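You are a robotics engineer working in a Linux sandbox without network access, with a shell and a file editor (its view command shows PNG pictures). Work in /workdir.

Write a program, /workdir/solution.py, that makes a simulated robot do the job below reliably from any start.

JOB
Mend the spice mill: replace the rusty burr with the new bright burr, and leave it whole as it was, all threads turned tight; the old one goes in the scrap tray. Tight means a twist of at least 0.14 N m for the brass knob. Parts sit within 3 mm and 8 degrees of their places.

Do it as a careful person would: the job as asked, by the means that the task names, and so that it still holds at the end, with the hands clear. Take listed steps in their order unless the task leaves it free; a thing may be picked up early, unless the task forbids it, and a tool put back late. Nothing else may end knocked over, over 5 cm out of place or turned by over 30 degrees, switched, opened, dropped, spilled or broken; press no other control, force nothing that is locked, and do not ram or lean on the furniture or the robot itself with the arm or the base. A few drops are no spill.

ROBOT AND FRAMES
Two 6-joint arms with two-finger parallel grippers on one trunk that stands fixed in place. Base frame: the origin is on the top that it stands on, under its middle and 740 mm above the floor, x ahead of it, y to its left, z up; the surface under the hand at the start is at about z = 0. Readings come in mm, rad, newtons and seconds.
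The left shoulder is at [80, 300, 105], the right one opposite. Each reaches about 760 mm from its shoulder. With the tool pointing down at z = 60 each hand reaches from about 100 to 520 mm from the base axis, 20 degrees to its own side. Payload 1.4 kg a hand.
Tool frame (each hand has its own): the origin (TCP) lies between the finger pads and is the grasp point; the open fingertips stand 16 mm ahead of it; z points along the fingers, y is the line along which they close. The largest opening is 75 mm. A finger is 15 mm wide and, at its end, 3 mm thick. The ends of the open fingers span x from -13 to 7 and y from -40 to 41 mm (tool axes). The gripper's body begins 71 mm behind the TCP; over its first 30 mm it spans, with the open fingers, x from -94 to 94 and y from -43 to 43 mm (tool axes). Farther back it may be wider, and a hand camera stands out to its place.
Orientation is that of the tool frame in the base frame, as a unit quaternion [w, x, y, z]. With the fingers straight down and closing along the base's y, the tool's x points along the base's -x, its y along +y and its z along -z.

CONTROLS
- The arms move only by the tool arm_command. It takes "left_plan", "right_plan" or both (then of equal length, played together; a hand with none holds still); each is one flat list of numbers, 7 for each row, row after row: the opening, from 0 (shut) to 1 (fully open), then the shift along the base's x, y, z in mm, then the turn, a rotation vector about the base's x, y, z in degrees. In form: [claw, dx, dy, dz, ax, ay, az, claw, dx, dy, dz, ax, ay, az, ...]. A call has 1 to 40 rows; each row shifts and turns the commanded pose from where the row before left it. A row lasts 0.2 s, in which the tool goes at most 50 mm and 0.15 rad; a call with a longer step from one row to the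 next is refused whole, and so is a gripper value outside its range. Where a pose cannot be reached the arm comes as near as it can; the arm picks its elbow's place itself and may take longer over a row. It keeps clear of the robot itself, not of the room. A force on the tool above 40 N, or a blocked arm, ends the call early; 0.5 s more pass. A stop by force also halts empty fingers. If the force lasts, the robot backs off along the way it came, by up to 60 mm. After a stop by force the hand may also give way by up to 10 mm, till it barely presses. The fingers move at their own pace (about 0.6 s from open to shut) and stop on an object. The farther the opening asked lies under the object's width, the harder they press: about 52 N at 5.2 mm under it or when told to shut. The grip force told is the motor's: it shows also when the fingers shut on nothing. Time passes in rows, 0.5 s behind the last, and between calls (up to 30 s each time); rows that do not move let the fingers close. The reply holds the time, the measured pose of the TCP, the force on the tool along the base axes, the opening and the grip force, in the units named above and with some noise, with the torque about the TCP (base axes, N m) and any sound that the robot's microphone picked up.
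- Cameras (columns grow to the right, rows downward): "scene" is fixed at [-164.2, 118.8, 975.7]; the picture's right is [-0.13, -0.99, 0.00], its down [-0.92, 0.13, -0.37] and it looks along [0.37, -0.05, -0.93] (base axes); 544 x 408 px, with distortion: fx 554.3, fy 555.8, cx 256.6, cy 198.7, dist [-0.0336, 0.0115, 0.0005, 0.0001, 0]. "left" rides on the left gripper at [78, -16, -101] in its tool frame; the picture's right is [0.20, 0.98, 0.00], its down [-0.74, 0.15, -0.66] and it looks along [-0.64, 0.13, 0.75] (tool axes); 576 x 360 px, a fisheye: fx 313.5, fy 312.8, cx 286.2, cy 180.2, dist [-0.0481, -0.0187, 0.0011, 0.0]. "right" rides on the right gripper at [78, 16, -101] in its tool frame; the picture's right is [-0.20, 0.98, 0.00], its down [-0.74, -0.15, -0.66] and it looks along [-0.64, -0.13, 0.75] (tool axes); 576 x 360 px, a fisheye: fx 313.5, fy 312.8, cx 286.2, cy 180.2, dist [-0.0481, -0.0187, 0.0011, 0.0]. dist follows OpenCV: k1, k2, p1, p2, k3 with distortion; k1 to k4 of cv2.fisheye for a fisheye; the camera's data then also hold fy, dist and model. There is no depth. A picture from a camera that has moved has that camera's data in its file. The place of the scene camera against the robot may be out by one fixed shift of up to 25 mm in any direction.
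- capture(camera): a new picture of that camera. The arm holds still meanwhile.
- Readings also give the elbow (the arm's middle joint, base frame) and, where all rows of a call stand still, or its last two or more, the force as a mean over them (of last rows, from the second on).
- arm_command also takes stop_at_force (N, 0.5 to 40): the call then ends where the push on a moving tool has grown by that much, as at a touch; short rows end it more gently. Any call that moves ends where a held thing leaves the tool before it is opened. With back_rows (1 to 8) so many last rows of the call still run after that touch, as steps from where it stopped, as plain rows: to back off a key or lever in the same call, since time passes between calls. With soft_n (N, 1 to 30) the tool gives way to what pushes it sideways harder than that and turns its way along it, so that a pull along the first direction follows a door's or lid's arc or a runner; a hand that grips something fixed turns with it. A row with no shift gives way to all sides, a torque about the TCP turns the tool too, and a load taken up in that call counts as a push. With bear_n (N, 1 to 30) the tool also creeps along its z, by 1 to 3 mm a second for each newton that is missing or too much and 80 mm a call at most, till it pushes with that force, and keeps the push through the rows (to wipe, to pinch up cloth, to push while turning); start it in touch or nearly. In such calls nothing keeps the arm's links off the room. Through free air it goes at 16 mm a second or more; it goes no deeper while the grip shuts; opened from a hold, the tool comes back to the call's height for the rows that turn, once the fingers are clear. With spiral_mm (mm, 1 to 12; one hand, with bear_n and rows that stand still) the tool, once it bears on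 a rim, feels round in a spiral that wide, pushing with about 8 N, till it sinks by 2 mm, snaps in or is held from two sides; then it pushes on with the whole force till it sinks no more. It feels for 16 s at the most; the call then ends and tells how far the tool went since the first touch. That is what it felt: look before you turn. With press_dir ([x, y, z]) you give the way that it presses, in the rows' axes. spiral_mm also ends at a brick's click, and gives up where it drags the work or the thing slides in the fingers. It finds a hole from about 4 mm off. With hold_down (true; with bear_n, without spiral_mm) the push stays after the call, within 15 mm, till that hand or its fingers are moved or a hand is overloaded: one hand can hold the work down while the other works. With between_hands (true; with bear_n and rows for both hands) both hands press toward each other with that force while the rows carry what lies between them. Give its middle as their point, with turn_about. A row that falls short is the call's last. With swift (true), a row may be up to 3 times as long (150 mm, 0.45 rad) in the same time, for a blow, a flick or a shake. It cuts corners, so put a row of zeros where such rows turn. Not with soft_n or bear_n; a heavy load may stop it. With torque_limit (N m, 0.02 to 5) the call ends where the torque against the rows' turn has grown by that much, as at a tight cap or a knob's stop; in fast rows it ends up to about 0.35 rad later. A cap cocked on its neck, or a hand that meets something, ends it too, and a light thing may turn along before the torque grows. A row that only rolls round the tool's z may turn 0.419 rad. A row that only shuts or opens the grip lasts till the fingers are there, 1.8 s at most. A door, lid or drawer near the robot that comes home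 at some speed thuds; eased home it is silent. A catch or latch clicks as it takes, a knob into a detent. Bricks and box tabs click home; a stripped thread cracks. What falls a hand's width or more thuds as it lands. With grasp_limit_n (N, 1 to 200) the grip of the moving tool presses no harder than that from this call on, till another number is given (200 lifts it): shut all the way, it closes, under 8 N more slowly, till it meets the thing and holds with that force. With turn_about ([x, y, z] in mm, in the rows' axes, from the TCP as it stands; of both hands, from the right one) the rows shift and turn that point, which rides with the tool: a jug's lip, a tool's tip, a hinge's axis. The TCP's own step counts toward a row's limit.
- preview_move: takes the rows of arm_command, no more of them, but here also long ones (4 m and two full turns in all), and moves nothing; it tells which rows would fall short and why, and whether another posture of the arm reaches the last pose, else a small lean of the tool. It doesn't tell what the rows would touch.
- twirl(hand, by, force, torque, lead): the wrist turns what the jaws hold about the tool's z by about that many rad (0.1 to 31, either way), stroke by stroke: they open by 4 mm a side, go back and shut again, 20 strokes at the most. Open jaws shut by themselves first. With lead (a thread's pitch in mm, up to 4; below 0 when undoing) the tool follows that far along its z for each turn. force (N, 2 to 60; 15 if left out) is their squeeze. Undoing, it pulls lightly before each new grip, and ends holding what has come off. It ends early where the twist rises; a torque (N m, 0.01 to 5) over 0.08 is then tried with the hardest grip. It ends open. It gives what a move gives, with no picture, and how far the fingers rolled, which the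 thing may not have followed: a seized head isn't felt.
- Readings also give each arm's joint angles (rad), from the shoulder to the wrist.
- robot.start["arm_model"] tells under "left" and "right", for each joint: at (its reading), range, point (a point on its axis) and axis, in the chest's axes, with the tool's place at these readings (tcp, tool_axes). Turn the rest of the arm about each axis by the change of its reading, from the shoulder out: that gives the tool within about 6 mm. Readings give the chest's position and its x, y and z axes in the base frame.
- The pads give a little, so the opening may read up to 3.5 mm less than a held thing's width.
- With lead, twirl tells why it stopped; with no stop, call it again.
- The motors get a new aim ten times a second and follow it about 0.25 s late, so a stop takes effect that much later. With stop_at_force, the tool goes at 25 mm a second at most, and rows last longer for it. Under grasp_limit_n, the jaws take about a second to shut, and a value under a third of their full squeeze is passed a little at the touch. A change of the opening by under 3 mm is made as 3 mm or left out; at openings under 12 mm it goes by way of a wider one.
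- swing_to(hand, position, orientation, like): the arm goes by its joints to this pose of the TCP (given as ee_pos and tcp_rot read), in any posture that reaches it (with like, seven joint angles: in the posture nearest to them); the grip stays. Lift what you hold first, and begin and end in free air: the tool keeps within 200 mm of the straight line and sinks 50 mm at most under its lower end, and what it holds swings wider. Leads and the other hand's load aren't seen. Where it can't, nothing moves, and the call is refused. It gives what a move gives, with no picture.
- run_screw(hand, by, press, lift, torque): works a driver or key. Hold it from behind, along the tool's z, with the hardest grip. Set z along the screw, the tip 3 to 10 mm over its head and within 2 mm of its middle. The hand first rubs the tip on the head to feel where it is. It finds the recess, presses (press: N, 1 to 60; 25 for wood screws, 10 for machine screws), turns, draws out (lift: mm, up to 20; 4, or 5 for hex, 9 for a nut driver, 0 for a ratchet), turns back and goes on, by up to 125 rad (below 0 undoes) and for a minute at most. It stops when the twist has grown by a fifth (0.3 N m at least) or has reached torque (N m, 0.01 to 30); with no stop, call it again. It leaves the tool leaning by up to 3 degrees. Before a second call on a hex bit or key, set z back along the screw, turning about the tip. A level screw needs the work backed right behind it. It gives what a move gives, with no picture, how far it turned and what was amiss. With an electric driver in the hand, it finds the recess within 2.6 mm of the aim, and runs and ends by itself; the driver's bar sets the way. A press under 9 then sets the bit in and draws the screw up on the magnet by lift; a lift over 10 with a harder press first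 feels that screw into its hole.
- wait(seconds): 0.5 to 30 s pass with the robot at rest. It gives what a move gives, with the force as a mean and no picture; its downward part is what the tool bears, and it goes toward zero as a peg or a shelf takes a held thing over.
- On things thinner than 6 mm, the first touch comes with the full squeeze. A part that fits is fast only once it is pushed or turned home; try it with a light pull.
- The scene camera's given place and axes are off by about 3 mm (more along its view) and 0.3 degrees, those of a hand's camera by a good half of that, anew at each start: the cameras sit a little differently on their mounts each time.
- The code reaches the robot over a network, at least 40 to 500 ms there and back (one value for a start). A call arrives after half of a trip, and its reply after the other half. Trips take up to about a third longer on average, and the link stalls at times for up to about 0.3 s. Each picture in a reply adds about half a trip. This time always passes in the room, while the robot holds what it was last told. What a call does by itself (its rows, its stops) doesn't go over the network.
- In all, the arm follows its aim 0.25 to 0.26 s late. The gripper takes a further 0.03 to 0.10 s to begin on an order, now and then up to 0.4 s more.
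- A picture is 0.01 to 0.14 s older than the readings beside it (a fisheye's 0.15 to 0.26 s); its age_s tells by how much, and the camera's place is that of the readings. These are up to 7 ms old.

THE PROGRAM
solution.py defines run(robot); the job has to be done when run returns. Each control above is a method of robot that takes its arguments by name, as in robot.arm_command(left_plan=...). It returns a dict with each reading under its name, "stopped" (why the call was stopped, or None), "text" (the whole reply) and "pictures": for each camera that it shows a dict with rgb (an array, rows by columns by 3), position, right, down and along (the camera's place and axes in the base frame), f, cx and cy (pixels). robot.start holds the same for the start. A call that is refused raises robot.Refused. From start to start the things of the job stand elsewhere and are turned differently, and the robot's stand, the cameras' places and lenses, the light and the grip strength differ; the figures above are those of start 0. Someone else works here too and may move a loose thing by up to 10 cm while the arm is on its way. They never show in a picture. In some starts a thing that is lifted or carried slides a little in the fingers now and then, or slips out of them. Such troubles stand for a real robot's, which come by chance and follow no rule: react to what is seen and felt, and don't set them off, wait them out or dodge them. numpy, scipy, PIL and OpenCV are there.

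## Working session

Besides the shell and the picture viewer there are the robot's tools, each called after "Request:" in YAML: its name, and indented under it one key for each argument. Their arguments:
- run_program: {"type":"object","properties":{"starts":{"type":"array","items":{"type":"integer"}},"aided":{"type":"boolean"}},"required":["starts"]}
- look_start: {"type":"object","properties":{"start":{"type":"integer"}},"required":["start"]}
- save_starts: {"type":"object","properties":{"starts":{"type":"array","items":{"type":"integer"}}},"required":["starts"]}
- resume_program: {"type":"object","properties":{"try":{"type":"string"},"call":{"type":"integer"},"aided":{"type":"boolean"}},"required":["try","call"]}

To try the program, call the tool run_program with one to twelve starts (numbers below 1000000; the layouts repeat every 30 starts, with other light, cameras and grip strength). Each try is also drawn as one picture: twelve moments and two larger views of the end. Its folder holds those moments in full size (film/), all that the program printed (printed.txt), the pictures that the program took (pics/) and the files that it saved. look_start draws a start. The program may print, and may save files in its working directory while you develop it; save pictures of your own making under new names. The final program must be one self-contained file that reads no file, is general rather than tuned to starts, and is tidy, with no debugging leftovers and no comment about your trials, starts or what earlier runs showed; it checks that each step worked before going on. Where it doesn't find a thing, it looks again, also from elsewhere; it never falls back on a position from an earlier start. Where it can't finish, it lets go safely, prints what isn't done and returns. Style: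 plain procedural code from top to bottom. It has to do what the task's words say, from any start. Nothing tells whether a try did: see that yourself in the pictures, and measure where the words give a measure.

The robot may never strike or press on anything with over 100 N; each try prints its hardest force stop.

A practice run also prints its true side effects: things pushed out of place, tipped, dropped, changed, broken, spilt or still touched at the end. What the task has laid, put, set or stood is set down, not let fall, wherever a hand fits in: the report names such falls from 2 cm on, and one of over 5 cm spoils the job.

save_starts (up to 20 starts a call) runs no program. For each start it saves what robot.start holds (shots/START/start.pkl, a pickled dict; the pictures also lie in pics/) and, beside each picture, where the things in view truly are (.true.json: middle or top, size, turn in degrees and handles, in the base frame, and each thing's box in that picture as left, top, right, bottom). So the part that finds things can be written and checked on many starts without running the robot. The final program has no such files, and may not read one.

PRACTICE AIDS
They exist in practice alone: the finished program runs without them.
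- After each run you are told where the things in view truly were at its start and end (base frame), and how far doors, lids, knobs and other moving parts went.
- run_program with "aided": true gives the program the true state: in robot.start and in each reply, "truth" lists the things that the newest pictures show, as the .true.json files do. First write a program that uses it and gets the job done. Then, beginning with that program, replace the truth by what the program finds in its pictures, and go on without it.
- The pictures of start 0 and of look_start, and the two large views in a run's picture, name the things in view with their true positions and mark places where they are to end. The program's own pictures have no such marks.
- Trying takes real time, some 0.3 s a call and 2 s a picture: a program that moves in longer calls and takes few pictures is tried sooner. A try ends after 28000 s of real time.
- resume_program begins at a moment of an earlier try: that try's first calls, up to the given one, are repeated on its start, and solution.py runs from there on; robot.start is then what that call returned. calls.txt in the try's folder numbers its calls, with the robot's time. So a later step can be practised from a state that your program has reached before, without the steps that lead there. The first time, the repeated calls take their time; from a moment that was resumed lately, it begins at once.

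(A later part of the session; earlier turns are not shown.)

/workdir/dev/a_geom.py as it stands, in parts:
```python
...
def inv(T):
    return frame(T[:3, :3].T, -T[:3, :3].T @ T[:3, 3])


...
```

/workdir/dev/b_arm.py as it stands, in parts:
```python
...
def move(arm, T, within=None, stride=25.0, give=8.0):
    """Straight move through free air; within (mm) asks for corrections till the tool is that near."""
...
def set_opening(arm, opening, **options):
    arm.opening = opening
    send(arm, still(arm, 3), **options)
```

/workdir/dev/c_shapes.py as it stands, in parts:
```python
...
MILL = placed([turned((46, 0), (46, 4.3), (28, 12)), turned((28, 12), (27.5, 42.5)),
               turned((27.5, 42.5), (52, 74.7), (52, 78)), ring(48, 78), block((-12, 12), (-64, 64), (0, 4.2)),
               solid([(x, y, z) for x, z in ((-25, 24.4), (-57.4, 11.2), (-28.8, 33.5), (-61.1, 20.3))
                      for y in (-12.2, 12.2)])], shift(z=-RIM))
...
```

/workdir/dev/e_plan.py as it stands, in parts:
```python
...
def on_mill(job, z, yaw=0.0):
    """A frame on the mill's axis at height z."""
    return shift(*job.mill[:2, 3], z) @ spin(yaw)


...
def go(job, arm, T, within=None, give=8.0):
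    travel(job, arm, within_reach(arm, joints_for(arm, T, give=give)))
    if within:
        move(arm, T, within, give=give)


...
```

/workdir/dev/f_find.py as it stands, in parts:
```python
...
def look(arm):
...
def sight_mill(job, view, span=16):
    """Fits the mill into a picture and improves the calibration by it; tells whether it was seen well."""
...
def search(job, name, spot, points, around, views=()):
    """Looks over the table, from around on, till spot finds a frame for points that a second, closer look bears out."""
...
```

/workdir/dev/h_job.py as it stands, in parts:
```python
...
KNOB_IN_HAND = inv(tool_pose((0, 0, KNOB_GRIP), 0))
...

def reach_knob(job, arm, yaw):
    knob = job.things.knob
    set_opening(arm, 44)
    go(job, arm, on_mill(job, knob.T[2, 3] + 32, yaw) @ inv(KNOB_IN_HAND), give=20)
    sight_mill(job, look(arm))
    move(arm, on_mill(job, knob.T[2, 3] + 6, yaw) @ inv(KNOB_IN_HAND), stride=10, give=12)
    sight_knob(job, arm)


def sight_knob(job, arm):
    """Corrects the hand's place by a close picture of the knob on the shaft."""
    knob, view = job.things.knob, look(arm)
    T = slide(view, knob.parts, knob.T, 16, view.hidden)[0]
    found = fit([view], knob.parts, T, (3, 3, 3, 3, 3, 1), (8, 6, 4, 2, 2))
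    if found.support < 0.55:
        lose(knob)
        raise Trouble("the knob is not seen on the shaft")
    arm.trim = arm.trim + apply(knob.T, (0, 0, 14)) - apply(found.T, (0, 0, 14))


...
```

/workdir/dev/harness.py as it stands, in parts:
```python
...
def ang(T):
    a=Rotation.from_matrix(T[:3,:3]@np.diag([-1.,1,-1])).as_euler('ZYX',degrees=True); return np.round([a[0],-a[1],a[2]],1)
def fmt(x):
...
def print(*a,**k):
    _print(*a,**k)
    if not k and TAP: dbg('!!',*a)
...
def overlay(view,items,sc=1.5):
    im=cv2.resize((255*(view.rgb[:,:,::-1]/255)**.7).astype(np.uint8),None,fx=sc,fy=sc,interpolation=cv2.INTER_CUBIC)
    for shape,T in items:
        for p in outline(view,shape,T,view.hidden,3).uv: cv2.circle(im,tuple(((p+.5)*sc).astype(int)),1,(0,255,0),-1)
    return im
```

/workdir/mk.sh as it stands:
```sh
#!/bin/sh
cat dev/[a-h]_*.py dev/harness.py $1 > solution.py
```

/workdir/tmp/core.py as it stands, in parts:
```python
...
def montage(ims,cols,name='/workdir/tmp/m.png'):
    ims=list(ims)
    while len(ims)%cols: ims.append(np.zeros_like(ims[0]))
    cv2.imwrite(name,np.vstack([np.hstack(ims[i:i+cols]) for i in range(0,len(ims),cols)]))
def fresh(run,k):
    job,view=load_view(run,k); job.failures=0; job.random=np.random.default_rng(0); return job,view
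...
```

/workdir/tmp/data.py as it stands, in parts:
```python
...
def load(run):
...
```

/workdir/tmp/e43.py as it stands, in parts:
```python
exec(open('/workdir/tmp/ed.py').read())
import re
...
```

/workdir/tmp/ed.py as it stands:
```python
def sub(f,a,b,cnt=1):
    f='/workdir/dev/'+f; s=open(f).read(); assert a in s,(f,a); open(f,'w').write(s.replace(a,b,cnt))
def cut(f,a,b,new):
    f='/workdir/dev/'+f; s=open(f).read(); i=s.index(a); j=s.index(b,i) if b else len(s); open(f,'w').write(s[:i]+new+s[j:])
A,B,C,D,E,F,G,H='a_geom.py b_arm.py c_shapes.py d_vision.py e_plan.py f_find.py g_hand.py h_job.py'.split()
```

```bash
cd /workdir; ./mk.sh
```

```text
(no output)
```

Request:
run_program:
  starts: [412,413,414,415,416,417,418,419,421,424,431,432]
  aided: true

```text
start 412: the program ran to its end; ended at 1026 s after 391 calls; force stops 0; side effects: none; picture: runs/045_start412/film.png
truly, at the start (base frame, mm): bright burr middle [247.0, 168.0, 36.0], turned -33.0 degrees; mill crank middle [235.0, -5.0, 123.0], turned -90.0 degrees; brass knob middle [235.0, 30.0, 124.0], turned -90.0 degrees; rusty burr middle [235.0, 30.0, 78.0], turned -90.0 degrees; scrap tray top [240.0, -170.0, 4.0], turned -90.0 degrees; scrap tray middle [240.0, -170.0, 13.0], turned -90.0 degrees; mill leaflet middle [607.0, 75.0, 133.0], turned -87.0 degrees
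truly, at the end (base frame, mm): bright burr middle [235.0, 30.0, 78.0], turned -91.0 degrees; mill crank middle [235.0, -5.0, 123.0], turned -91.0 degrees; brass knob middle [235.0, 30.0, 124.0], turned 163.0 degrees; rusty burr middle [247.0, -172.0, 40.0], turned -33.0 degrees; scrap tray top [240.0, -170.0, 4.0], turned -90.0 degrees; scrap tray middle [240.0, -170.0, 13.0], turned -90.0 degrees
fit crank: the crank slipped out of the fingers
The mill is mended.

start 413: the program ran to its end; ended at 957 s after 354 calls; force stops 0; side effects: none; picture: runs/045_start413/film.png
truly, at the start (base frame, mm): bright burr middle [116.0, 83.0, 36.0], turned 159.0 degrees; mill crank middle [235.0, -5.0, 123.0], turned -90.0 degrees; brass knob middle [235.0, 30.0, 124.0], turned -90.0 degrees; rusty burr middle [235.0, 30.0, 78.0], turned -90.0 degrees; scrap tray top [271.0, -108.0, 4.0], turned 115.0 degrees; mill leaflet middle [500.0, 129.0, 133.0], turned -101.0 degrees; scrap tray middle [271.0, -108.0, 13.0], turned 115.0 degrees
truly, at the end (base frame, mm): bright burr middle [235.0, 31.0, 78.0], turned 179.0 degrees; mill crank middle [234.0, -4.0, 123.0], turned -91.0 degrees; brass knob middle [235.0, 30.0, 124.0], turned -176.0 degrees; rusty burr middle [265.0, -109.0, 40.0], turned -28.0 degrees; scrap tray top [271.0, -108.0, 4.0], turned 115.0 degrees; scrap tray middle [271.0, -108.0, 13.0], turned 115.0 degrees; mill leaflet middle [500.0, 129.0, 133.0], turned -101.0 degrees
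The mill is mended.

start 414: the program ran to its end; ended at 1020 s after 343 calls; force stops 0; side effects: none; picture: runs/045_start414/film.png
truly, at the start (base frame, mm): bright burr middle [340.0, 133.0, 36.0], turned 100.0 degrees; mill crank middle [235.0, -5.0, 123.0], turned -90.0 degrees; brass knob middle [235.0, 30.0, 124.0], turned -90.0 degrees; rusty burr middle [235.0, 30.0, 78.0], turned -90.0 degrees; scrap tray top [285.0, -91.0, 4.0], turned -58.0 degrees; mill leaflet middle [543.0, 163.0, 133.0], turned -82.0 degrees; scrap tray middle [285.0, -91.0, 13.0], turned -58.0 degrees
truly, at the end (base frame, mm): bright burr middle [235.0, 30.0, 78.0], turned 89.0 degrees; mill crank middle [235.0, -5.0, 123.0], turned -91.0 degrees; brass knob middle [235.0, 30.0, 124.0], turned -108.0 degrees; rusty burr middle [291.0, -94.0, 40.0], turned -176.0 degrees; scrap tray top [285.0, -91.0, 4.0], turned -58.0 degrees; scrap tray middle [285.0, -91.0, 13.0], turned -58.0 degrees; mill leaflet middle [543.0, 163.0, 133.0], turned -82.0 degrees
The mill is mended.

start 415: the program ran to its end; ended at 1016 s after 358 calls; force stops 0; side effects: none; picture: runs/045_start415/film.png
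truly, at the start (base frame, mm): bright burr middle [160.0, 93.0, 36.0], turned -67.0 degrees; mill crank middle [235.0, 45.0, 123.0], turned -90.0 degrees; brass knob middle [235.0, 80.0, 124.0], turned -90.0 degrees; rusty burr middle [235.0, 80.0, 78.0], turned -90.0 degrees; scrap tray top [167.0, -41.0, 4.0], turned 120.0 degrees; mill leaflet middle [539.0, -40.0, 133.0], turned -81.0 degrees; scrap tray middle [167.0, -41.0, 13.0], turned 120.0 degrees
truly, at the end (base frame, mm): bright burr middle [235.0, 80.0, 78.0], turned -92.0 degrees; mill crank middle [234.0, 45.0, 123.0], turned -92.0 degrees; brass knob middle [235.0, 80.0, 124.0], turned -77.0 degrees; rusty burr middle [162.0, -35.0, 40.0], turned -117.0 degrees; scrap tray top [167.0, -41.0, 4.0], turned 120.0 degrees; scrap tray middle [167.0, -41.0, 13.0], turned 120.0 degrees
The mill is mended.

start 416: the program ran to its end; ended at 1156 s after 423 calls; force stops 0; side effects: none; picture: runs/045_start416/film.png
truly, at the start (base frame, mm): bright burr middle [333.0, 8.0, 36.0], turned -116.0 degrees; mill crank middle [235.0, -5.0, 123.0], turned -90.0 degrees; brass knob middle [235.0, 30.0, 124.0], turned -90.0 degrees; rusty burr middle [235.0, 30.0, 78.0], turned -90.0 degrees; scrap tray top [240.0, -170.0, 4.0], turned -90.0 degrees; scrap tray middle [240.0, -170.0, 13.0], turned -90.0 degrees; mill leaflet middle [577.0, 24.0, 133.0], turned -104.0 degrees
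truly, at the end (base frame, mm): bright burr middle [235.0, 30.0, 78.0], turned -87.0 degrees; mill crank middle [237.0, -5.0, 123.0], turned -87.0 degrees; brass knob middle [235.0, 30.0, 124.0], turned -81.0 degrees; rusty burr middle [242.0, -174.0, 40.0], turned -36.0 degrees; scrap tray top [240.0, -170.0, 4.0], turned -90.0 degrees; scrap tray middle [240.0, -170.0, 13.0], turned -90.0 degrees
unscrew knob: the fingers did not close on the knob
fit crank: the crank slipped out of the fingers
The mill is mended.

start 417: the program ran to its end; ended at 970 s after 354 calls; force stops 0; side effects: none; picture: runs/045_start417/film.png
truly, at the start (base frame, mm): bright burr middle [205.0, 184.0, 36.0], turned -99.0 degrees; mill crank middle [235.0, 45.0, 123.0], turned -90.0 degrees; brass knob middle [235.0, 80.0, 124.0], turned -90.0 degrees; rusty burr middle [235.0, 80.0, 78.0], turned -90.0 degrees; scrap tray top [207.0, -37.0, 4.0], turned -24.0 degrees; mill leaflet middle [574.0, 27.0, 133.0], turned -78.0 degrees; scrap tray middle [207.0, -37.0, 13.0], turned -24.0 degrees
truly, at the end (base frame, mm): bright burr middle [235.0, 80.0, 78.0], turned -88.0 degrees; mill crank middle [237.0, 45.0, 123.0], turned -88.0 degrees; brass knob middle [235.0, 80.0, 124.0], turned -57.0 degrees; rusty burr middle [206.0, -32.0, 40.0], turned -95.0 degrees; scrap tray top [207.0, -37.0, 4.0], turned -23.0 degrees; scrap tray middle [207.0, -37.0, 13.0], turned -23.0 degrees
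The mill is mended.

start 418: the program ran to its end; ended at 897 s after 342 calls; force stops 0; side effects: none; picture: runs/045_start418/film.png
truly, at the start (base frame, mm): bright burr middle [222.0, 210.0, 36.0], turned -130.0 degrees; mill crank middle [185.0, 45.0, 123.0], turned -90.0 degrees; brass knob middle [185.0, 80.0, 124.0], turned -90.0 degrees; rusty burr middle [185.0, 80.0, 78.0], turned -90.0 degrees; scrap tray top [190.0, -120.0, 4.0], turned -90.0 degrees; mill leaflet middle [522.0, 184.0, 133.0], turned -89.0 degrees; scrap tray middle [190.0, -120.0, 13.0], turned -90.0 degrees
truly, at the end (base frame, mm): bright burr middle [185.0, 80.0, 78.0], turned -91.0 degrees; mill crank middle [185.0, 45.0, 123.0], turned -91.0 degrees; brass knob middle [185.0, 80.0, 124.0], turned -67.0 degrees; rusty burr middle [195.0, -121.0, 40.0], turned -38.0 degrees; scrap tray top [190.0, -120.0, 4.0], turned -90.0 degrees; scrap tray middle [190.0, -120.0, 13.0], turned -90.0 degrees; mill leaflet middle [522.0, 184.0, 133.0], turned -89.0 degrees
The mill is mended.

start 419: the program ran to its end; ended at 1024 s after 353 calls; force stops 0; side effects: none; picture: runs/045_start419/film.png
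truly, at the start (base frame, mm): bright burr middle [44.0, 130.0, 36.0], turned 74.0 degrees; mill crank middle [235.0, -5.0, 123.0], turned -90.0 degrees; brass knob middle [235.0, 30.0, 124.0], turned -90.0 degrees; rusty burr middle [235.0, 30.0, 78.0], turned -90.0 degrees; scrap tray top [240.0, -170.0, 4.0], turned -90.0 degrees; mill leaflet middle [564.0, 155.0, 133.0], turned -75.0 degrees; scrap tray middle [240.0, -170.0, 13.0], turned -90.0 degrees
truly, at the end (base frame, mm): bright burr middle [235.0, 30.0, 78.0], turned 179.0 degrees; mill crank middle [235.0, -5.0, 123.0], turned -91.0 degrees; brass knob middle [235.0, 30.0, 124.0], turned -162.0 degrees; rusty burr middle [236.0, -172.0, 40.0], turned -39.0 degrees; scrap tray top [240.0, -170.0, 4.0], turned -90.0 degrees; scrap tray middle [240.0, -170.0, 13.0], turned -90.0 degrees; mill leaflet middle [564.0, 155.0, 133.0], turned -75.0 degrees
The mill is mended.

start 421: the program ran to its end; ended at 1017 s after 366 calls; force stops 0; side effects: none; picture: runs/045_start421/film.png
truly, at the start (base frame, mm): bright burr middle [262.0, 189.0, 36.0], turned 48.0 degrees; mill crank middle [235.0, -105.0, 123.0], turned -90.0 degrees; brass knob middle [235.0, -70.0, 124.0], turned -90.0 degrees; rusty burr middle [235.0, -70.0, 78.0], turned -90.0 degrees; scrap tray top [324.0, -160.0, 4.0], turned -90.0 degrees; scrap tray middle [324.0, -160.0, 13.0], turned -90.0 degrees; mill leaflet middle [530.0, -54.0, 133.0], turned -86.0 degrees
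truly, at the end (base frame, mm): bright burr middle [235.0, -70.0, 78.0], turned -2.0 degrees; mill crank middle [234.0, -105.0, 123.0], turned -92.0 degrees; brass knob middle [235.0, -70.0, 124.0], turned -65.0 degrees; rusty burr middle [323.0, -160.0, 40.0], turned -155.0 degrees; scrap tray top [324.0, -160.0, 4.0], turned -90.0 degrees; scrap tray middle [324.0, -160.0, 13.0], turned -90.0 degrees
The mill is mended.

start 424: the program ran to its end; ended at 930 s after 380 calls; force stops 0; side effects: none; picture: runs/045_start424/film.png
truly, at the start (base frame, mm): bright burr middle [207.0, 135.0, 36.0], turned -97.0 degrees; mill crank middle [235.0, -5.0, 123.0], turned -90.0 degrees; brass knob middle [235.0, 30.0, 124.0], turned -90.0 degrees; rusty burr middle [235.0, 30.0, 78.0], turned -90.0 degrees; scrap tray top [185.0, -91.0, 4.0], turned -140.0 degrees; mill leaflet middle [562.0, 23.0, 133.0], turned -78.0 degrees; scrap tray middle [185.0, -91.0, 13.0], turned -140.0 degrees
truly, at the end (base frame, mm): bright burr middle [235.0, 30.0, 78.0], turned -91.0 degrees; mill crank middle [235.0, -5.0, 123.0], turned -91.0 degrees; brass knob middle [235.0, 30.0, 124.0], turned -62.0 degrees; rusty burr middle [187.0, -90.0, 40.0], turned -102.0 degrees; scrap tray top [185.0, -91.0, 4.0], turned -140.0 degrees; scrap tray middle [185.0, -91.0, 13.0], turned -140.0 degrees
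The mill is mended.

start 431: the program ran to its end; ended at 981 s after 393 calls; force stops 0; side effects: none; picture: runs/045_start431/film.png
truly, at the start (base frame, mm): bright burr middle [110.0, -12.0, 36.0], turned 100.0 degrees; mill crank middle [235.0, -5.0, 123.0], turned -90.0 degrees; brass knob middle [235.0, 30.0, 124.0], turned -90.0 degrees; rusty burr middle [235.0, 30.0, 78.0], turned -90.0 degrees; scrap tray top [240.0, -170.0, 4.0], turned -90.0 degrees; scrap tray middle [240.0, -170.0, 13.0], turned -90.0 degrees; mill leaflet middle [524.0, -91.0, 133.0], turned -95.0 degrees
truly, at the end (base frame, mm): bright burr middle [235.0, 30.0, 78.0], turned 91.0 degrees; mill crank middle [236.0, -5.0, 123.0], turned -90.0 degrees; brass knob middle [235.0, 30.0, 124.0], turned -71.0 degrees; rusty burr middle [241.0, -175.0, 40.0], turned -69.0 degrees; scrap tray top [240.0, -170.0, 4.0], turned -90.0 degrees; scrap tray middle [240.0, -170.0, 13.0], turned -90.0 degrees; mill leaflet middle [524.0, -91.0, 133.0], turned -95.0 degrees
The mill is mended.

start 432: the program ran to its end; ended at 963 s after 367 calls; force stops 0; side effects: none; picture: runs/045_start432/film.png
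truly, at the start (base frame, mm): bright burr middle [243.0, 82.0, 36.0], turned 139.0 degrees; mill crank middle [235.0, -105.0, 123.0], turned -90.0 degrees; brass knob middle [235.0, -70.0, 124.0], turned -90.0 degrees; rusty burr middle [235.0, -70.0, 78.0], turned -90.0 degrees; scrap tray top [261.0, -201.0, 4.0], turned 100.0 degrees; scrap tray middle [261.0, -201.0, 13.0], turned 100.0 degrees; mill leaflet middle [603.0, -12.0, 133.0], turned -89.0 degrees
truly, at the end (base frame, mm): bright burr middle [235.0, -70.0, 78.0], turned 89.0 degrees; mill crank middle [235.0, -105.0, 123.0], turned -91.0 degrees; brass knob middle [235.0, -70.0, 124.0], turned -90.0 degrees; rusty burr middle [260.0, -197.0, 40.0], turned 176.0 degrees; scrap tray top [261.0, -201.0, 4.0], turned 100.0 degrees; scrap tray middle [261.0, -201.0, 13.0], turned 100.0 degrees
The mill is mended.
```

```bash
cd /workdir; sed -n '/== unscrew_knob/,/== take_off/p' runs/045_start416/dbg.txt | cut -c1-180 | head -30; python3 - <<'EOF'
import pickle,numpy as np,re
np.set_printoptions(suppress=True,linewidth=200,precision=1)
s,L=pickle.load(open('/workdir/runs/045_start416/log.pkl','rb'))
n=int(re.search(r'#(\d+) t\d+ > put_in_order',open('/workdir/runs/045_start416/dbg.txt').read()).group(1))
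for i in range(n-12,n+1):
    nm,kw,r=L[i]; k=[t for t in r.get('truth',[]) if 'knob' in t['name']]
    print(i+1,nm,len(kw.get('left_plan',[]))//7,r.get('left_ee_pos'),r.get('left_finger_gap'),r.get('left_ft_force'),k and (k[0]['centre'],k[0]['yaw'],k[0]['tilt']))
EOF
```

```text
== unscrew_knob at call 36
!! unscrew knob: the fingers did not close on the knob
#47 t134 > put_in_order()
#51 t147 > find(knob)
 #60 spot_on_shaft(knob (view18 view19)) = <235.1 33.6 114.0 y16.8 t0.0> TRUE [235.0, 30.0, 124.0] y-90.0 t0 score 0.89 
 #60 spot_in_mill(knob (view16 view17 view18 view19)) = <234.5 34.0 114.5 y37.8 t1.6> TRUE [235.0, 30.0, 124.0] y-90.0 t0 score 0.74 [0.74 0.73 0.73 0.73 0.73 0.72]
#137 t413 > set_down(left <235.0 170.0 0.0 y-6.6 t0.0>)
 #139 in_hand_look(left view22) = fit<-0.9 0.1 -13.0 y0.5 t2.2> s0.91 n227 
 #144 lower(left <235.0 170.0 0.0 y-6.6 t0.0>) = -2.27 
  #147 spot_lying(view23 knob [235.16 170.34  10.  ]) = <235.0 170.6 -2.5 y-2.2 t1.1> TRUE [242.0, 165.0, 10.0] y-107.0 t0 score 0.92 [0.92 0.72 0.62 0.65]
 #147 relocate(knob view23) = True TRUE [242.0, 165.0, 10.0] y-107.0 t0
== take_off_crank at call 147
36 capture 0 None None None ([235.0, 30.0, 124.0], -90.0, 0)
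37 arm_command 3 [188.5, 360.9, 195.0] 44.1 [1.3, 0.3, 1.4] ([235.0, 30.0, 124.0], -90.0, 0)
38 arm_command 0 [188.2, 360.8, 194.5] 44.1 [1.2, -1.0, 2.3] ([235.0, 30.0, 124.0], -90.0, 0)
39 arm_command 0 [188.2, 360.8, 194.4] 44.1 [1.6, 0.2, 1.5] ([235.0, 30.0, 124.0], -90.0, 0)
40 arm_command 40 [232.3, 21.0, 167.6] 44.1 [-0.5, 3.2, -2.2] ([235.0, 30.0, 124.0], -90.0, 0)
41 capture 0 None None None ([235.0, 30.0, 124.0], -90.0, 0)
42 arm_command 4 [227.3, 21.6, 153.7] 44.1 [1.2, -2.0, 7.1] ([235.0, 30.0, 124.0], -90.0, 0)
43 capture 0 None None None ([235.0, 30.0, 124.0], -90.0, 0)
44 arm_command 3 [227.1, 21.4, 152.3] 43.7 [-0.4, 1.1, 16.2] ([235.0, 30.0, 124.0], -90.0, 0)
45 arm_command 3 [227.3, 21.6, 150.5] 43.7 [-3.6, 4.6, 19.9] ([235.0, 30.0, 124.0], -90.0, 0)
46 arm_command 3 [227.3, 24.9, 151.2] 0.0 [-3.2, 2.4, 22.4] ([235.0, 30.0, 124.0], -90.0, 0)
47 arm_command 3 [235.0, 5.1, 155.0] 50.3 [-3.3, -0.2, 22.7] ([235.0, 30.0, 124.0], -90.0, 0)
48 arm_command 3 [235.1, 4.9, 156.1] 50.3 [-1.3, -1.0, 15.0] ([235.0, 30.0, 124.0], -90.0, 0)
```

```bash
cd /workdir; cat > tmp/c36.py <<'EOF'
exec(open('/workdir/tmp/core.py').read())
run=sys.argv[1]; IM=[]
for k in map(int,sys.argv[2:]):
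    job,v=fresh(run,k); print(k,fmt(v.tool),ang(v.tool),v.arm.trim,np.degrees(v.arm.offsets),fmt(job.mill),fmt(v.arm.mount))
    IM.append(overlay(v,[(MILL,job.mill)]+[(t.shape,t.T) for t in vars(job.things).values() if t.T is not None and t.mounted],1.1))
montage(IM,2)
EOF
python3 tmp/c36.py 045_start416 14 15 20 21
```

```text
14 <236.2 40.2 166.3 y23.6 t178.9> [-156.4    0.7   -0.8] [0. 0. 0.] [-1.89  0.37 -0.11  3.02  0.35  2.64] <235.3 33.6 78.0 y1.9 t0.0> <80.5 -14.8 -101.8 y78.3 t41.1>
15 <232.6 40.6 151.1 y23.2 t179.0> [-156.8   -0.5   -0.8] [ 1.03 -0.22 -1.02] [-1.99  0.26  0.08  2.88  0.27  2.54] <235.2 33.8 78.0 y1.9 t0.0> <80.5 -14.8 -101.8 y78.3 t41.1>
20 <233.5 31.6 168.2 y23.1 t179.4> [-156.9    0.4    0.4] [-1.76 -1.48 -0.65] [-1.89  0.32 -0.04  2.91  0.33  2.75] <235.1 33.6 78.0 y1.9 t0.0> <80.5 -14.8 -101.8 y78.3 t41.1>
21 <233.9 34.8 140.4 y22.9 t179.3> [-157.1    0.2   -0.6] [ 1.1   0.34 -1.47] [-1.97  0.2   0.15  2.79  0.26  2.69] <234.9 33.7 78.0 y1.9 t0.0> <80.5 -14.8 -101.8 y78.3 t41.1>
```

View /workdir/tmp/m.png

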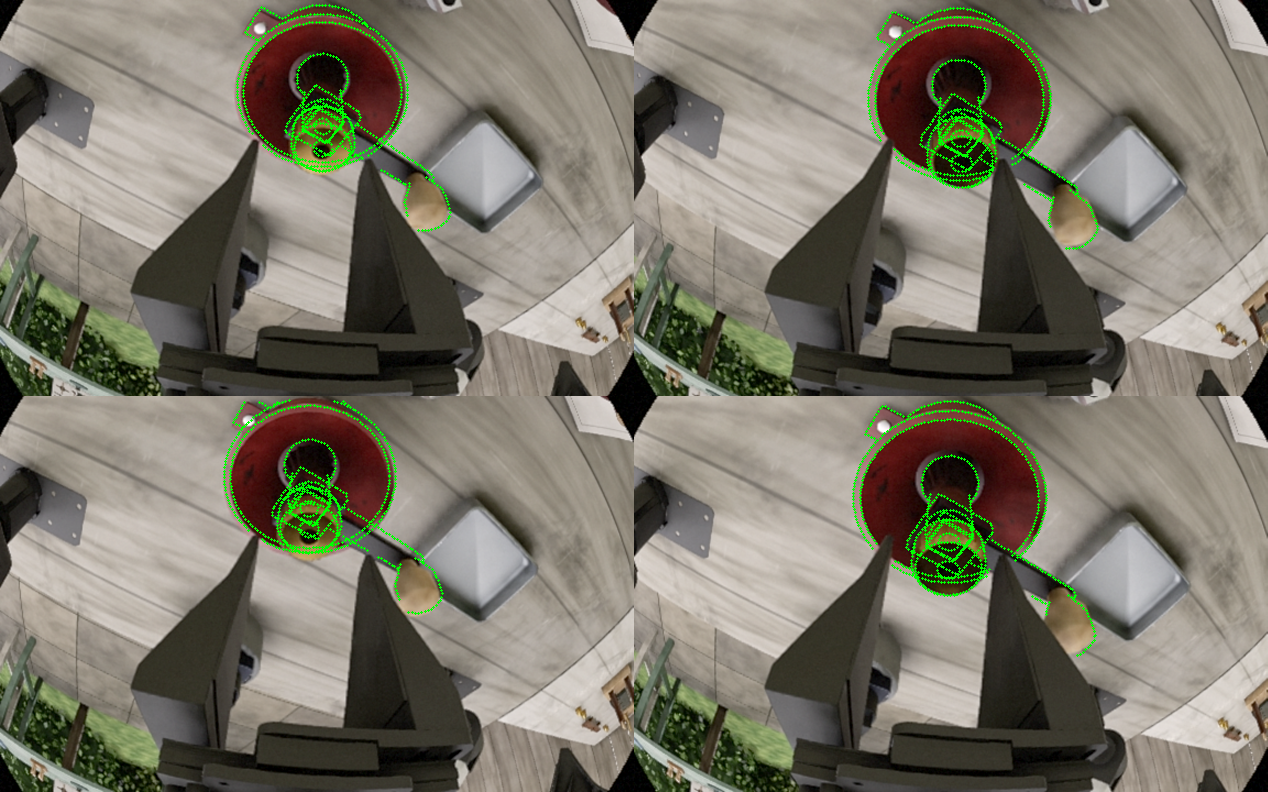

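```bash
cd /workdir; cat > tmp/e44.py <<'EOF'
exec(open('/workdir/tmp/ed.py').read())
cut(H,"def reach_knob","def sight_knob",'''def reach_knob(job, arm, yaw):
    def above(height):
        return on_mill(job, job.things.knob.T[2, 3] + height, yaw) @ inv(KNOB_IN_HAND)

    set_opening(arm, 44)
    go(job, arm, above(32), give=20)
    sight_mill(job, look(arm))
    move(arm, above(23), within=2.5, give=20)
    move(arm, above(6), stride=10, give=12)
    sight_knob(job, arm)


''')
EOF
python3 tmp/e44.py; ./mk.sh; cat runs/04[3-5]*/printed.txt | sort | uniq -c | sort -rn; grep -c "STOP" runs/04[35]*/dbg.txt | grep -v ":0"; grep -h "STOP" runs/04[35]*/dbg.txt | sed 's/#[0-9]*//; s/[0-9.]\+/N/g' | sort | uniq -c; for f in runs/04[35]*/dbg.txt; do echo -n "$(awk '/> thread_burr/{a=1} /< thread_burr/{a=0} a&&/in_hand_look/{n++} /== fit_crank/{c=1} /== fit_knob/{c=0} c&&/in_hand_look/{m++} /> start_thread/{k=1} /> tighten/{k=0} k&&/in_hand_look/{p++} END{print n"/"m"/"p}' $f) "; done
```

```text
     33 The mill is mended.
      2 fit crank: the crank slipped out of the fingers
      1 unscrew_knob: the knob slipped out of the fingers
      1 unscrew knob: the fingers did not close on the knob
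      1 scrap_rusty_burr: the rusty burr slipped out of the fingers
      1 fit_knob: the knob slipped out of the fingers
      1 fit knob: the knob slipped out of the fingers
      1 fit burr: a place is out of the left arm's reach
runs/043_start360/dbg.txt:1
runs/043_start363/dbg.txt:1
runs/043_start368/dbg.txt:1
runs/043_start386/dbg.txt:2
runs/043_start387/dbg.txt:2
runs/043_start388/dbg.txt:2
runs/043_start389/dbg.txt:1
runs/043_start392/dbg.txt:1
runs/043_start395/dbg.txt:1
runs/045_start412/dbg.txt:2
runs/045_start413/dbg.txt:1
runs/045_start414/dbg.txt:1
runs/045_start415/dbg.txt:1
runs/045_start416/dbg.txt:2
runs/045_start417/dbg.txt:1
runs/045_start418/dbg.txt:1
runs/045_start419/dbg.txt:1
runs/045_start421/dbg.txt:1
runs/045_start424/dbg.txt:1
runs/045_start431/dbg.txt:1
runs/045_start432/dbg.txt:1
      6     STOP stopped in row N (left hand): the held thing left the tool; the commanded pose is now the measured one
     18     STOP stopped in row N (left hand): the torque grew by the amount asked; the commanded pose is now the measured one
      1     STOP stopped in row N (right hand): the torque grew by the amount asked; the commanded pose is now the measured on
      1     STOP stopped in row N (right hand): the torque grew by the amount asked; the commanded pose is now the measured one
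1/1/1 1/1/1 1/1/1 4/1/1 1/1/1 1/1/1 1/1/1 1/1/1 1/1/1 1/1/1 1/1/1 1/1/1 1/1/1 1/1/1 1/2/1 1/1/1 1/1/1 1/1/1 2/1/1 2/2/1 1/2/1 2/1/2 
```

Request:
run_program:
  starts: [420,422,423,425,426,427,428,429,430,433,434,435]
  aided: true

```text
start 420: the program ran to its end; ended at 1043 s after 358 calls; force stops 0; side effects: none; picture: runs/046_start420/film.png
truly, at the start (base frame, mm): bright burr middle [243.0, 201.0, 36.0], turned -22.0 degrees; mill crank middle [135.0, 45.0, 123.0], turned -90.0 degrees; brass knob middle [135.0, 80.0, 124.0], turned -90.0 degrees; rusty burr middle [135.0, 80.0, 78.0], turned -90.0 degrees; scrap tray top [158.0, -58.0, 4.0], turned 78.0 degrees; mill leaflet middle [435.0, 152.0, 133.0], turned -86.0 degrees; scrap tray middle [158.0, -58.0, 13.0], turned 78.0 degrees
truly, at the end (base frame, mm): bright burr middle [135.0, 80.0, 78.0], turned -90.0 degrees; mill crank middle [136.0, 45.0, 123.0], turned -90.0 degrees; brass knob middle [135.0, 80.0, 124.0], turned -44.0 degrees; rusty burr middle [161.0, -60.0, 40.0], turned 0.0 degrees; scrap tray top [158.0, -58.0, 4.0], turned 78.0 degrees; mill leaflet middle [435.0, 152.0, 133.0], turned -86.0 degrees; scrap tray middle [158.0, -58.0, 13.0], turned 78.0 degrees
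The mill is mended.

start 422: the program ran to its end; ended at 1041 s after 387 calls; force stops 0; side effects: none; picture: runs/046_start422/film.png
truly, at the start (base frame, mm): bright burr middle [112.0, 4.0, 36.0], turned 27.0 degrees; mill crank middle [235.0, -5.0, 123.0], turned -90.0 degrees; brass knob middle [235.0, 30.0, 124.0], turned -90.0 degrees; rusty burr middle [235.0, 30.0, 78.0], turned -90.0 degrees; scrap tray top [255.0, -110.0, 4.0], turned -92.0 degrees; mill leaflet middle [571.0, 170.0, 133.0], turned -97.0 degrees; scrap tray middle [255.0, -110.0, 13.0], turned -92.0 degrees
truly, at the end (base frame, mm): mill crank middle [234.0, -4.0, 123.0], turned -92.0 degrees; rusty burr middle [254.0, -111.0, 40.0], turned -32.0 degrees; scrap tray top [255.0, -110.0, 4.0], turned -92.0 degrees; scrap tray middle [255.0, -110.0, 13.0], turned -92.0 degrees; mill leaflet middle [571.0, 170.0, 133.0], turned -97.0 degrees
The mill is mended.

start 423: the program ran to its end; ended at 908 s after 358 calls; force stops 0; side effects: none; picture: runs/046_start423/film.png
truly, at the start (base frame, mm): bright burr middle [152.0, 142.0, 36.0], turned -168.0 degrees; mill crank middle [235.0, -5.0, 123.0], turned -90.0 degrees; brass knob middle [235.0, 30.0, 124.0], turned -90.0 degrees; rusty burr middle [235.0, 30.0, 78.0], turned -90.0 degrees; scrap tray top [187.0, -103.0, 4.0], turned 136.0 degrees; mill leaflet middle [492.0, -45.0, 133.0], turned -87.0 degrees; scrap tray middle [187.0, -103.0, 13.0], turned 136.0 degrees
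truly, at the end (base frame, mm): bright burr middle [236.0, 30.0, 78.0], turned 180.0 degrees; mill crank middle [236.0, -5.0, 123.0], turned -90.0 degrees; brass knob middle [235.0, 30.0, 124.0], turned -46.0 degrees; rusty burr middle [189.0, -100.0, 40.0], turned -94.0 degrees; scrap tray top [187.0, -103.0, 4.0], turned 136.0 degrees; scrap tray middle [187.0, -103.0, 13.0], turned 136.0 degrees
The mill is mended.

start 425: the program ran to its end; ended at 1073 s after 446 calls; force stops 0; side effects: none; picture: runs/046_start425/film.png
truly, at the start (base frame, mm): bright burr middle [77.0, 105.0, 36.0], turned -23.0 degrees; mill crank middle [235.0, 95.0, 123.0], turned -90.0 degrees; brass knob middle [235.0, 130.0, 124.0], turned -90.0 degrees; rusty burr middle [235.0, 130.0, 78.0], turned -90.0 degrees; scrap tray top [267.0, 6.0, 4.0], turned 174.0 degrees; mill leaflet middle [603.0, 150.0, 133.0], turned -95.0 degrees; scrap tray middle [267.0, 6.0, 13.0], turned 174.0 degrees
truly, at the end (base frame, mm): bright burr middle [235.0, 130.0, 78.0], turned 90.0 degrees; mill crank middle [236.0, 95.0, 123.0], turned -90.0 degrees; brass knob middle [235.0, 130.0, 124.0], turned -15.0 degrees; rusty burr middle [267.0, 8.0, 40.0], turned -158.0 degrees; scrap tray top [267.0, 6.0, 4.0], turned 174.0 degrees; scrap tray middle [267.0, 6.0, 13.0], turned 174.0 degrees; grooved post middle [260.0, -780.0, 76.0], turned -90.0 degrees; grooved post middle [320.0, -780.0, 76.0], turned -90.0 degrees
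fit knob: the knob slipped out of the fingers
The mill is mended.

start 426: the program ran to its end; ended at 965 s after 351 calls; force stops 0; side effects: none; picture: runs/046_start426/film.png
truly, at the start (base frame, mm): bright burr middle [215.0, 315.0, 36.0], turned -7.0 degrees; mill crank middle [235.0, 95.0, 123.0], turned -90.0 degrees; brass knob middle [235.0, 130.0, 124.0], turned -90.0 degrees; rusty burr middle [235.0, 130.0, 78.0], turned -90.0 degrees; scrap tray top [240.0, -70.0, 4.0], turned -90.0 degrees; mill leaflet middle [504.0, 256.0, 133.0], turned -90.0 degrees; scrap tray middle [240.0, -70.0, 13.0], turned -90.0 degrees
truly, at the end (base frame, mm): bright burr middle [235.0, 130.0, 78.0], turned -90.0 degrees; mill crank middle [236.0, 95.0, 123.0], turned -90.0 degrees; brass knob middle [235.0, 130.0, 124.0], turned -51.0 degrees; rusty burr middle [236.0, -78.0, 40.0], turned -51.0 degrees; scrap tray top [240.0, -70.0, 4.0], turned -90.0 degrees; mill leaflet middle [504.0, 256.0, 133.0], turned -90.0 degrees; scrap tray middle [240.0, -70.0, 13.0], turned -90.0 degrees; grooved post middle [260.0, -780.0, 76.0], turned -90.0 degrees
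The mill is mended.

start 427: the program ran to its end; ended at 1041 s after 368 calls; force stops 0; side effects: none; picture: runs/046_start427/film.png
truly, at the start (base frame, mm): bright burr middle [161.0, 112.0, 36.0], turned 42.0 degrees; mill crank middle [185.0, -55.0, 123.0], turned -90.0 degrees; brass knob middle [185.0, -20.0, 124.0], turned -90.0 degrees; rusty burr middle [185.0, -20.0, 78.0], turned -90.0 degrees; scrap tray top [177.0, -144.0, 4.0], turned -177.0 degrees; scrap tray middle [177.0, -144.0, 13.0], turned -177.0 degrees; mill leaflet middle [471.0, 41.0, 133.0], turned -84.0 degrees
truly, at the end (base frame, mm): bright burr middle [185.0, -19.0, 78.0], turned 91.0 degrees; mill crank middle [186.0, -55.0, 123.0], turned -89.0 degrees; brass knob middle [185.0, -20.0, 124.0], turned -174.0 degrees; rusty burr middle [175.0, -143.0, 40.0], turned -37.0 degrees; scrap tray top [177.0, -144.0, 4.0], turned -177.0 degrees; scrap tray middle [177.0, -144.0, 13.0], turned -177.0 degrees; mill leaflet middle [471.0, 41.0, 133.0], turned -84.0 degrees
The mill is mended.

start 428: the program ran to its end; ended at 1237 s after 695 calls; force stops 0; side effects: none; picture: runs/046_start428/film.png
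truly, at the start (base frame, mm): bright burr middle [34.0, 164.0, 36.0], turned -96.0 degrees; mill crank middle [185.0, 45.0, 123.0], turned -90.0 degrees; brass knob middle [185.0, 80.0, 124.0], turned -90.0 degrees; rusty burr middle [185.0, 80.0, 78.0], turned -90.0 degrees; scrap tray top [190.0, -120.0, 4.0], turned -90.0 degrees; mill leaflet middle [532.0, 197.0, 133.0], turned -85.0 degrees; scrap tray middle [190.0, -120.0, 13.0], turned -90.0 degrees
truly, at the end (base frame, mm): bright burr middle [186.0, 80.0, 78.0], turned -91.0 degrees; mill crank middle [185.0, 45.0, 123.0], turned -92.0 degrees; brass knob middle [185.0, 80.0, 124.0], turned 1.0 degrees; rusty burr middle [193.0, -120.0, 40.0], turned -38.0 degrees; scrap tray top [190.0, -120.0, 4.0], turned -90.0 degrees; scrap tray middle [190.0, -120.0, 13.0], turned -90.0 degrees; mill leaflet middle [532.0, 197.0, 133.0], turned -85.0 degrees
The mill is mended.

start 429: the program ran to its end; ended at 1014 s after 357 calls; force stops 0; side effects: none; picture: runs/046_start429/film.png
truly, at the start (base frame, mm): bright burr middle [160.0, 204.0, 36.0], turned 173.0 degrees; mill crank middle [185.0, -5.0, 123.0], turned -90.0 degrees; brass knob middle [185.0, 30.0, 124.0], turned -90.0 degrees; rusty burr middle [185.0, 30.0, 78.0], turned -90.0 degrees; scrap tray top [180.0, -110.0, 4.0], turned -27.0 degrees; mill leaflet middle [544.0, 111.0, 133.0], turned -84.0 degrees; scrap tray middle [180.0, -110.0, 13.0], turned -27.0 degrees
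truly, at the end (base frame, mm): bright burr middle [185.0, 30.0, 78.0], turned 88.0 degrees; mill crank middle [184.0, -5.0, 123.0], turned -92.0 degrees; brass knob middle [185.0, 30.0, 124.0], turned -67.0 degrees; rusty burr middle [185.0, -112.0, 40.0], turned -162.0 degrees; scrap tray top [180.0, -110.0, 4.0], turned -27.0 degrees; scrap tray middle [180.0, -110.0, 13.0], turned -27.0 degrees; mill leaflet middle [544.0, 111.0, 133.0], turned -84.0 degrees
The mill is mended.

start 430: the program ran to its end; ended at 899 s after 349 calls; force stops 0; side effects: none; picture: runs/046_start430/film.png
truly, at the start (base frame, mm): bright burr middle [245.0, 328.0, 36.0], turned -45.0 degrees; mill crank middle [185.0, 95.0, 123.0], turned -90.0 degrees; brass knob middle [185.0, 130.0, 124.0], turned -90.0 degrees; rusty burr middle [185.0, 130.0, 78.0], turned -90.0 degrees; scrap tray top [190.0, -70.0, 4.0], turned -90.0 degrees; mill leaflet middle [515.0, 3.0, 133.0], turned -104.0 degrees; scrap tray middle [190.0, -70.0, 13.0], turned -90.0 degrees
truly, at the end (base frame, mm): bright burr middle [185.0, 130.0, 78.0], turned -91.0 degrees; mill crank middle [185.0, 95.0, 123.0], turned -91.0 degrees; brass knob middle [185.0, 130.0, 124.0], turned -69.0 degrees; rusty burr middle [193.0, -66.0, 40.0], turned -40.0 degrees; scrap tray top [190.0, -70.0, 4.0], turned -90.0 degrees; scrap tray middle [190.0, -70.0, 13.0], turned -90.0 degrees; grooved post middle [210.0, -780.0, 76.0], turned -90.0 degrees; grooved post middle [270.0, -780.0, 76.0], turned -90.0 degrees
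The mill is mended.

start 433: the program ran to its end; ended at 500 s after 227 calls; force stops 1, the hardest at 40 N; side effects: sm worn was dropped, not set down; picture: runs/046_start433/film.png
truly, at the start (base frame, mm): bright burr middle [289.0, 57.0, 36.0], turned 107.0 degrees; mill crank middle [185.0, 45.0, 123.0], turned -90.0 degrees; brass knob middle [185.0, 80.0, 124.0], turned -90.0 degrees; rusty burr middle [185.0, 80.0, 78.0], turned -90.0 degrees; scrap tray top [190.0, -120.0, 4.0], turned -90.0 degrees; mill leaflet middle [487.0, 117.0, 133.0], turned -78.0 degrees; scrap tray middle [190.0, -120.0, 13.0], turned -90.0 degrees
truly, at the end (base frame, mm): bright burr middle [289.0, 57.0, 36.0], turned 107.0 degrees; mill crank middle [282.0, 389.0, 21.0], turned 22.0 degrees; brass knob middle [256.0, 216.0, 10.0], turned -143.0 degrees; rusty burr middle [185.0, 80.0, 78.0], turned -149.0 degrees; scrap tray top [190.0, -120.0, 4.0], turned -90.0 degrees; scrap tray middle [190.0, -120.0, 13.0], turned -90.0 degrees; mill leaflet middle [487.0, 117.0, 133.0], turned -78.0 degrees
scrap rusty burr: the rusty burr slipped out of the fingers
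scrap rusty burr: the left arm was stopped on its way
scrap rusty burr: the left arm was stopped on its way
scrap rusty burr: the left arm was stopped on its way
scrap rusty burr: the left arm was stopped on its way
scrap rusty burr: the left arm was stopped on its way
scrap rusty burr: the left arm was stopped on its way
scrap rusty burr: the left arm was stopped on its way
put in order: the left arm was stopped on its way
put in order: the left arm was stopped on its way
put in order: the left arm was stopped on its way
put in order: the left arm was stopped on its way
put in order: the left arm was stopped on its way
put in order: the left arm was stopped on its way
put in order: the left arm was stopped on its way
put in order: the left arm was stopped on its way
Not done: scrap rusty burr, fit burr, fit crank, fit knob, inspect mill, inspect tray

start 434: the program ran to its end; ended at 985 s after 372 calls; force stops 0; side effects: none; picture: runs/046_start434/film.png
truly, at the start (base frame, mm): bright burr middle [95.0, 16.0, 36.0], turned 51.0 degrees; mill crank middle [235.0, -5.0, 123.0], turned -90.0 degrees; brass knob middle [235.0, 30.0, 124.0], turned -90.0 degrees; rusty burr middle [235.0, 30.0, 78.0], turned -90.0 degrees; scrap tray top [255.0, -111.0, 4.0], turned -140.0 degrees; mill leaflet middle [548.0, 135.0, 133.0], turned -105.0 degrees; scrap tray middle [255.0, -111.0, 13.0], turned -140.0 degrees
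truly, at the end (base frame, mm): bright burr middle [235.0, 30.0, 78.0], turned 3.0 degrees; mill crank middle [237.0, -5.0, 123.0], turned -87.0 degrees; brass knob middle [235.0, 30.0, 124.0], turned -143.0 degrees; rusty burr middle [258.0, -110.0, 40.0], turned -62.0 degrees; scrap tray top [255.0, -111.0, 4.0], turned -140.0 degrees; scrap tray middle [255.0, -111.0, 13.0], turned -140.0 degrees; mill leaflet middle [548.0, 135.0, 133.0], turned -105.0 degrees
The mill is mended.

start 435: the program ran to its end; ended at 1013 s after 360 calls; force stops 0; side effects: none; picture: runs/046_start435/film.png
truly, at the start (base frame, mm): bright burr middle [254.0, -13.0, 36.0], turned -12.0 degrees; mill crank middle [185.0, 45.0, 123.0], turned -90.0 degrees; brass knob middle [185.0, 80.0, 124.0], turned -90.0 degrees; rusty burr middle [185.0, 80.0, 78.0], turned -90.0 degrees; scrap tray top [190.0, -120.0, 4.0], turned -90.0 degrees; scrap tray middle [190.0, -120.0, 13.0], turned -90.0 degrees; mill leaflet middle [511.0, 17.0, 133.0], turned -96.0 degrees
truly, at the end (base frame, mm): bright burr middle [185.0, 80.0, 78.0], turned -1.0 degrees; mill crank middle [185.0, 45.0, 123.0], turned -91.0 degrees; brass knob middle [185.0, 80.0, 124.0], turned -48.0 degrees; rusty burr middle [193.0, -117.0, 40.0], turned -39.0 degrees; scrap tray top [190.0, -120.0, 4.0], turned -90.0 degrees; scrap tray middle [190.0, -120.0, 13.0], turned -90.0 degrees
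The mill is mended.
```

```bash
cd /workdir; sed -n '/== scrap_rusty/,$p' runs/046_start433/dbg.txt | cut -c1-200 | head -24; cat > tmp/c37.py <<'EOF'
import pickle,numpy as np,re,sys
np.set_printoptions(suppress=True,linewidth=200,precision=1)
run,a,b,name=sys.argv[1],int(sys.argv[2]),int(sys.argv[3]),sys.argv[4]
s,L=pickle.load(open(f'/workdir/runs/{run}/log.pkl','rb'))
for i in range(a-1,b):
    nm,kw,r=L[i]; k=[t for t in r.get('truth') or [] if name in t['name']]; side='right' if 'right_plan' in kw else 'left'
    print(i+1,nm[:3],len(kw.get(side+'_plan',[]))//7,r.get(side+'_ee_pos'),r.get(side+'_finger_gap'),r.get(side+'_ft_force'),k and (k[0]['centre'],k[0]['yaw'],k[0]['tilt']),(r.get('stopped') or '')[:70],re.findall(r'[^\n]*(?:thud|click|crack)[^\n]*',r.get('text','')))
EOF
tail -12 runs/046_start422/dbg.txt | cut -c1-170 | grep -i "on_shaft"; grep -A3 "== inspect_mill" runs/046_start422/dbg.txt | cut -c1-170
```

```text
== scrap_rusty_burr at call 150
#150 t402 > find_tray()
 #153 spot_tray(view23 None) = <206.4 -121.3 0.0 y91.0 t0.0>  score 0.74 
 #155 spot_tray(view24 [ 206.37 -121.28    0.  ]) = <203.6 -120.2 0.0 y90.7 t0.0>  score 0.62 
#155 choose_grasp(rusty burr ( ) (20 15 25 30) serves None) = left c1.8 [194  81  90] [-60.  20.] TRUE [185.0, 80.0, 78.0] y-90.0 t0
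#155 t420 > take(rusty burr left c1.8 [194  81  90] [-60.  20.])
#165 < take = True TRUE [185.0, 80.0, 78.0] y-84.0 t0
#166 t442 > set_down(left <203.6 -120.2 4.0 y-41.1 t0.1>)
   #167 STOP stopped in row 9 (left hand): the force on the tool passed its limit at 40 N (the readings are from after the 
 #167 set_down TROUBLE the rusty burr slipped out of the fingers
!! scrap rusty burr: the rusty burr slipped out of the fingers
#167 t444 > put_in_order()
 #171 put_in_order TROUBLE the left arm was stopped on its way
!! scrap rusty burr: the left arm was stopped on its way
#171 t449 > put_in_order()
 #175 put_in_order TROUBLE the left arm was stopped on its way
!! scrap rusty burr: the left arm was stopped on its way
#175 t452 > put_in_order()
 #179 put_in_order TROUBLE the left arm was stopped on its way
!! scrap rusty burr: the left arm was stopped on its way
#179 t456 > put_in_order()
 #183 put_in_order TROUBLE the left arm was stopped on its way
!! scrap rusty burr: the left arm was stopped on its way
#183 t460 > put_in_order()
#374 spot_on_shaft(knob (view42 view43)) = <232.7 25.6 115.0 y0.9 t0.0> TRUE [235.0, 30.0, 124.0] y-72.0 t0 score 0.90 
== inspect_mill at call 369
#374 spot_on_shaft(crank (view42 view43)) = <232.7 25.6 106.0 y-93.6 t0.0> TRUE [234.0, -4.0, 123.0] y-92.0 t4 score 0.70 
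#374 spot_on_shaft(knob (view42 view43)) = <232.7 25.6 115.0 y0.9 t0.0> TRUE [235.0, 30.0, 124.0] y-72.0 t0 score 0.90 
== inspect_tray at call 374
```

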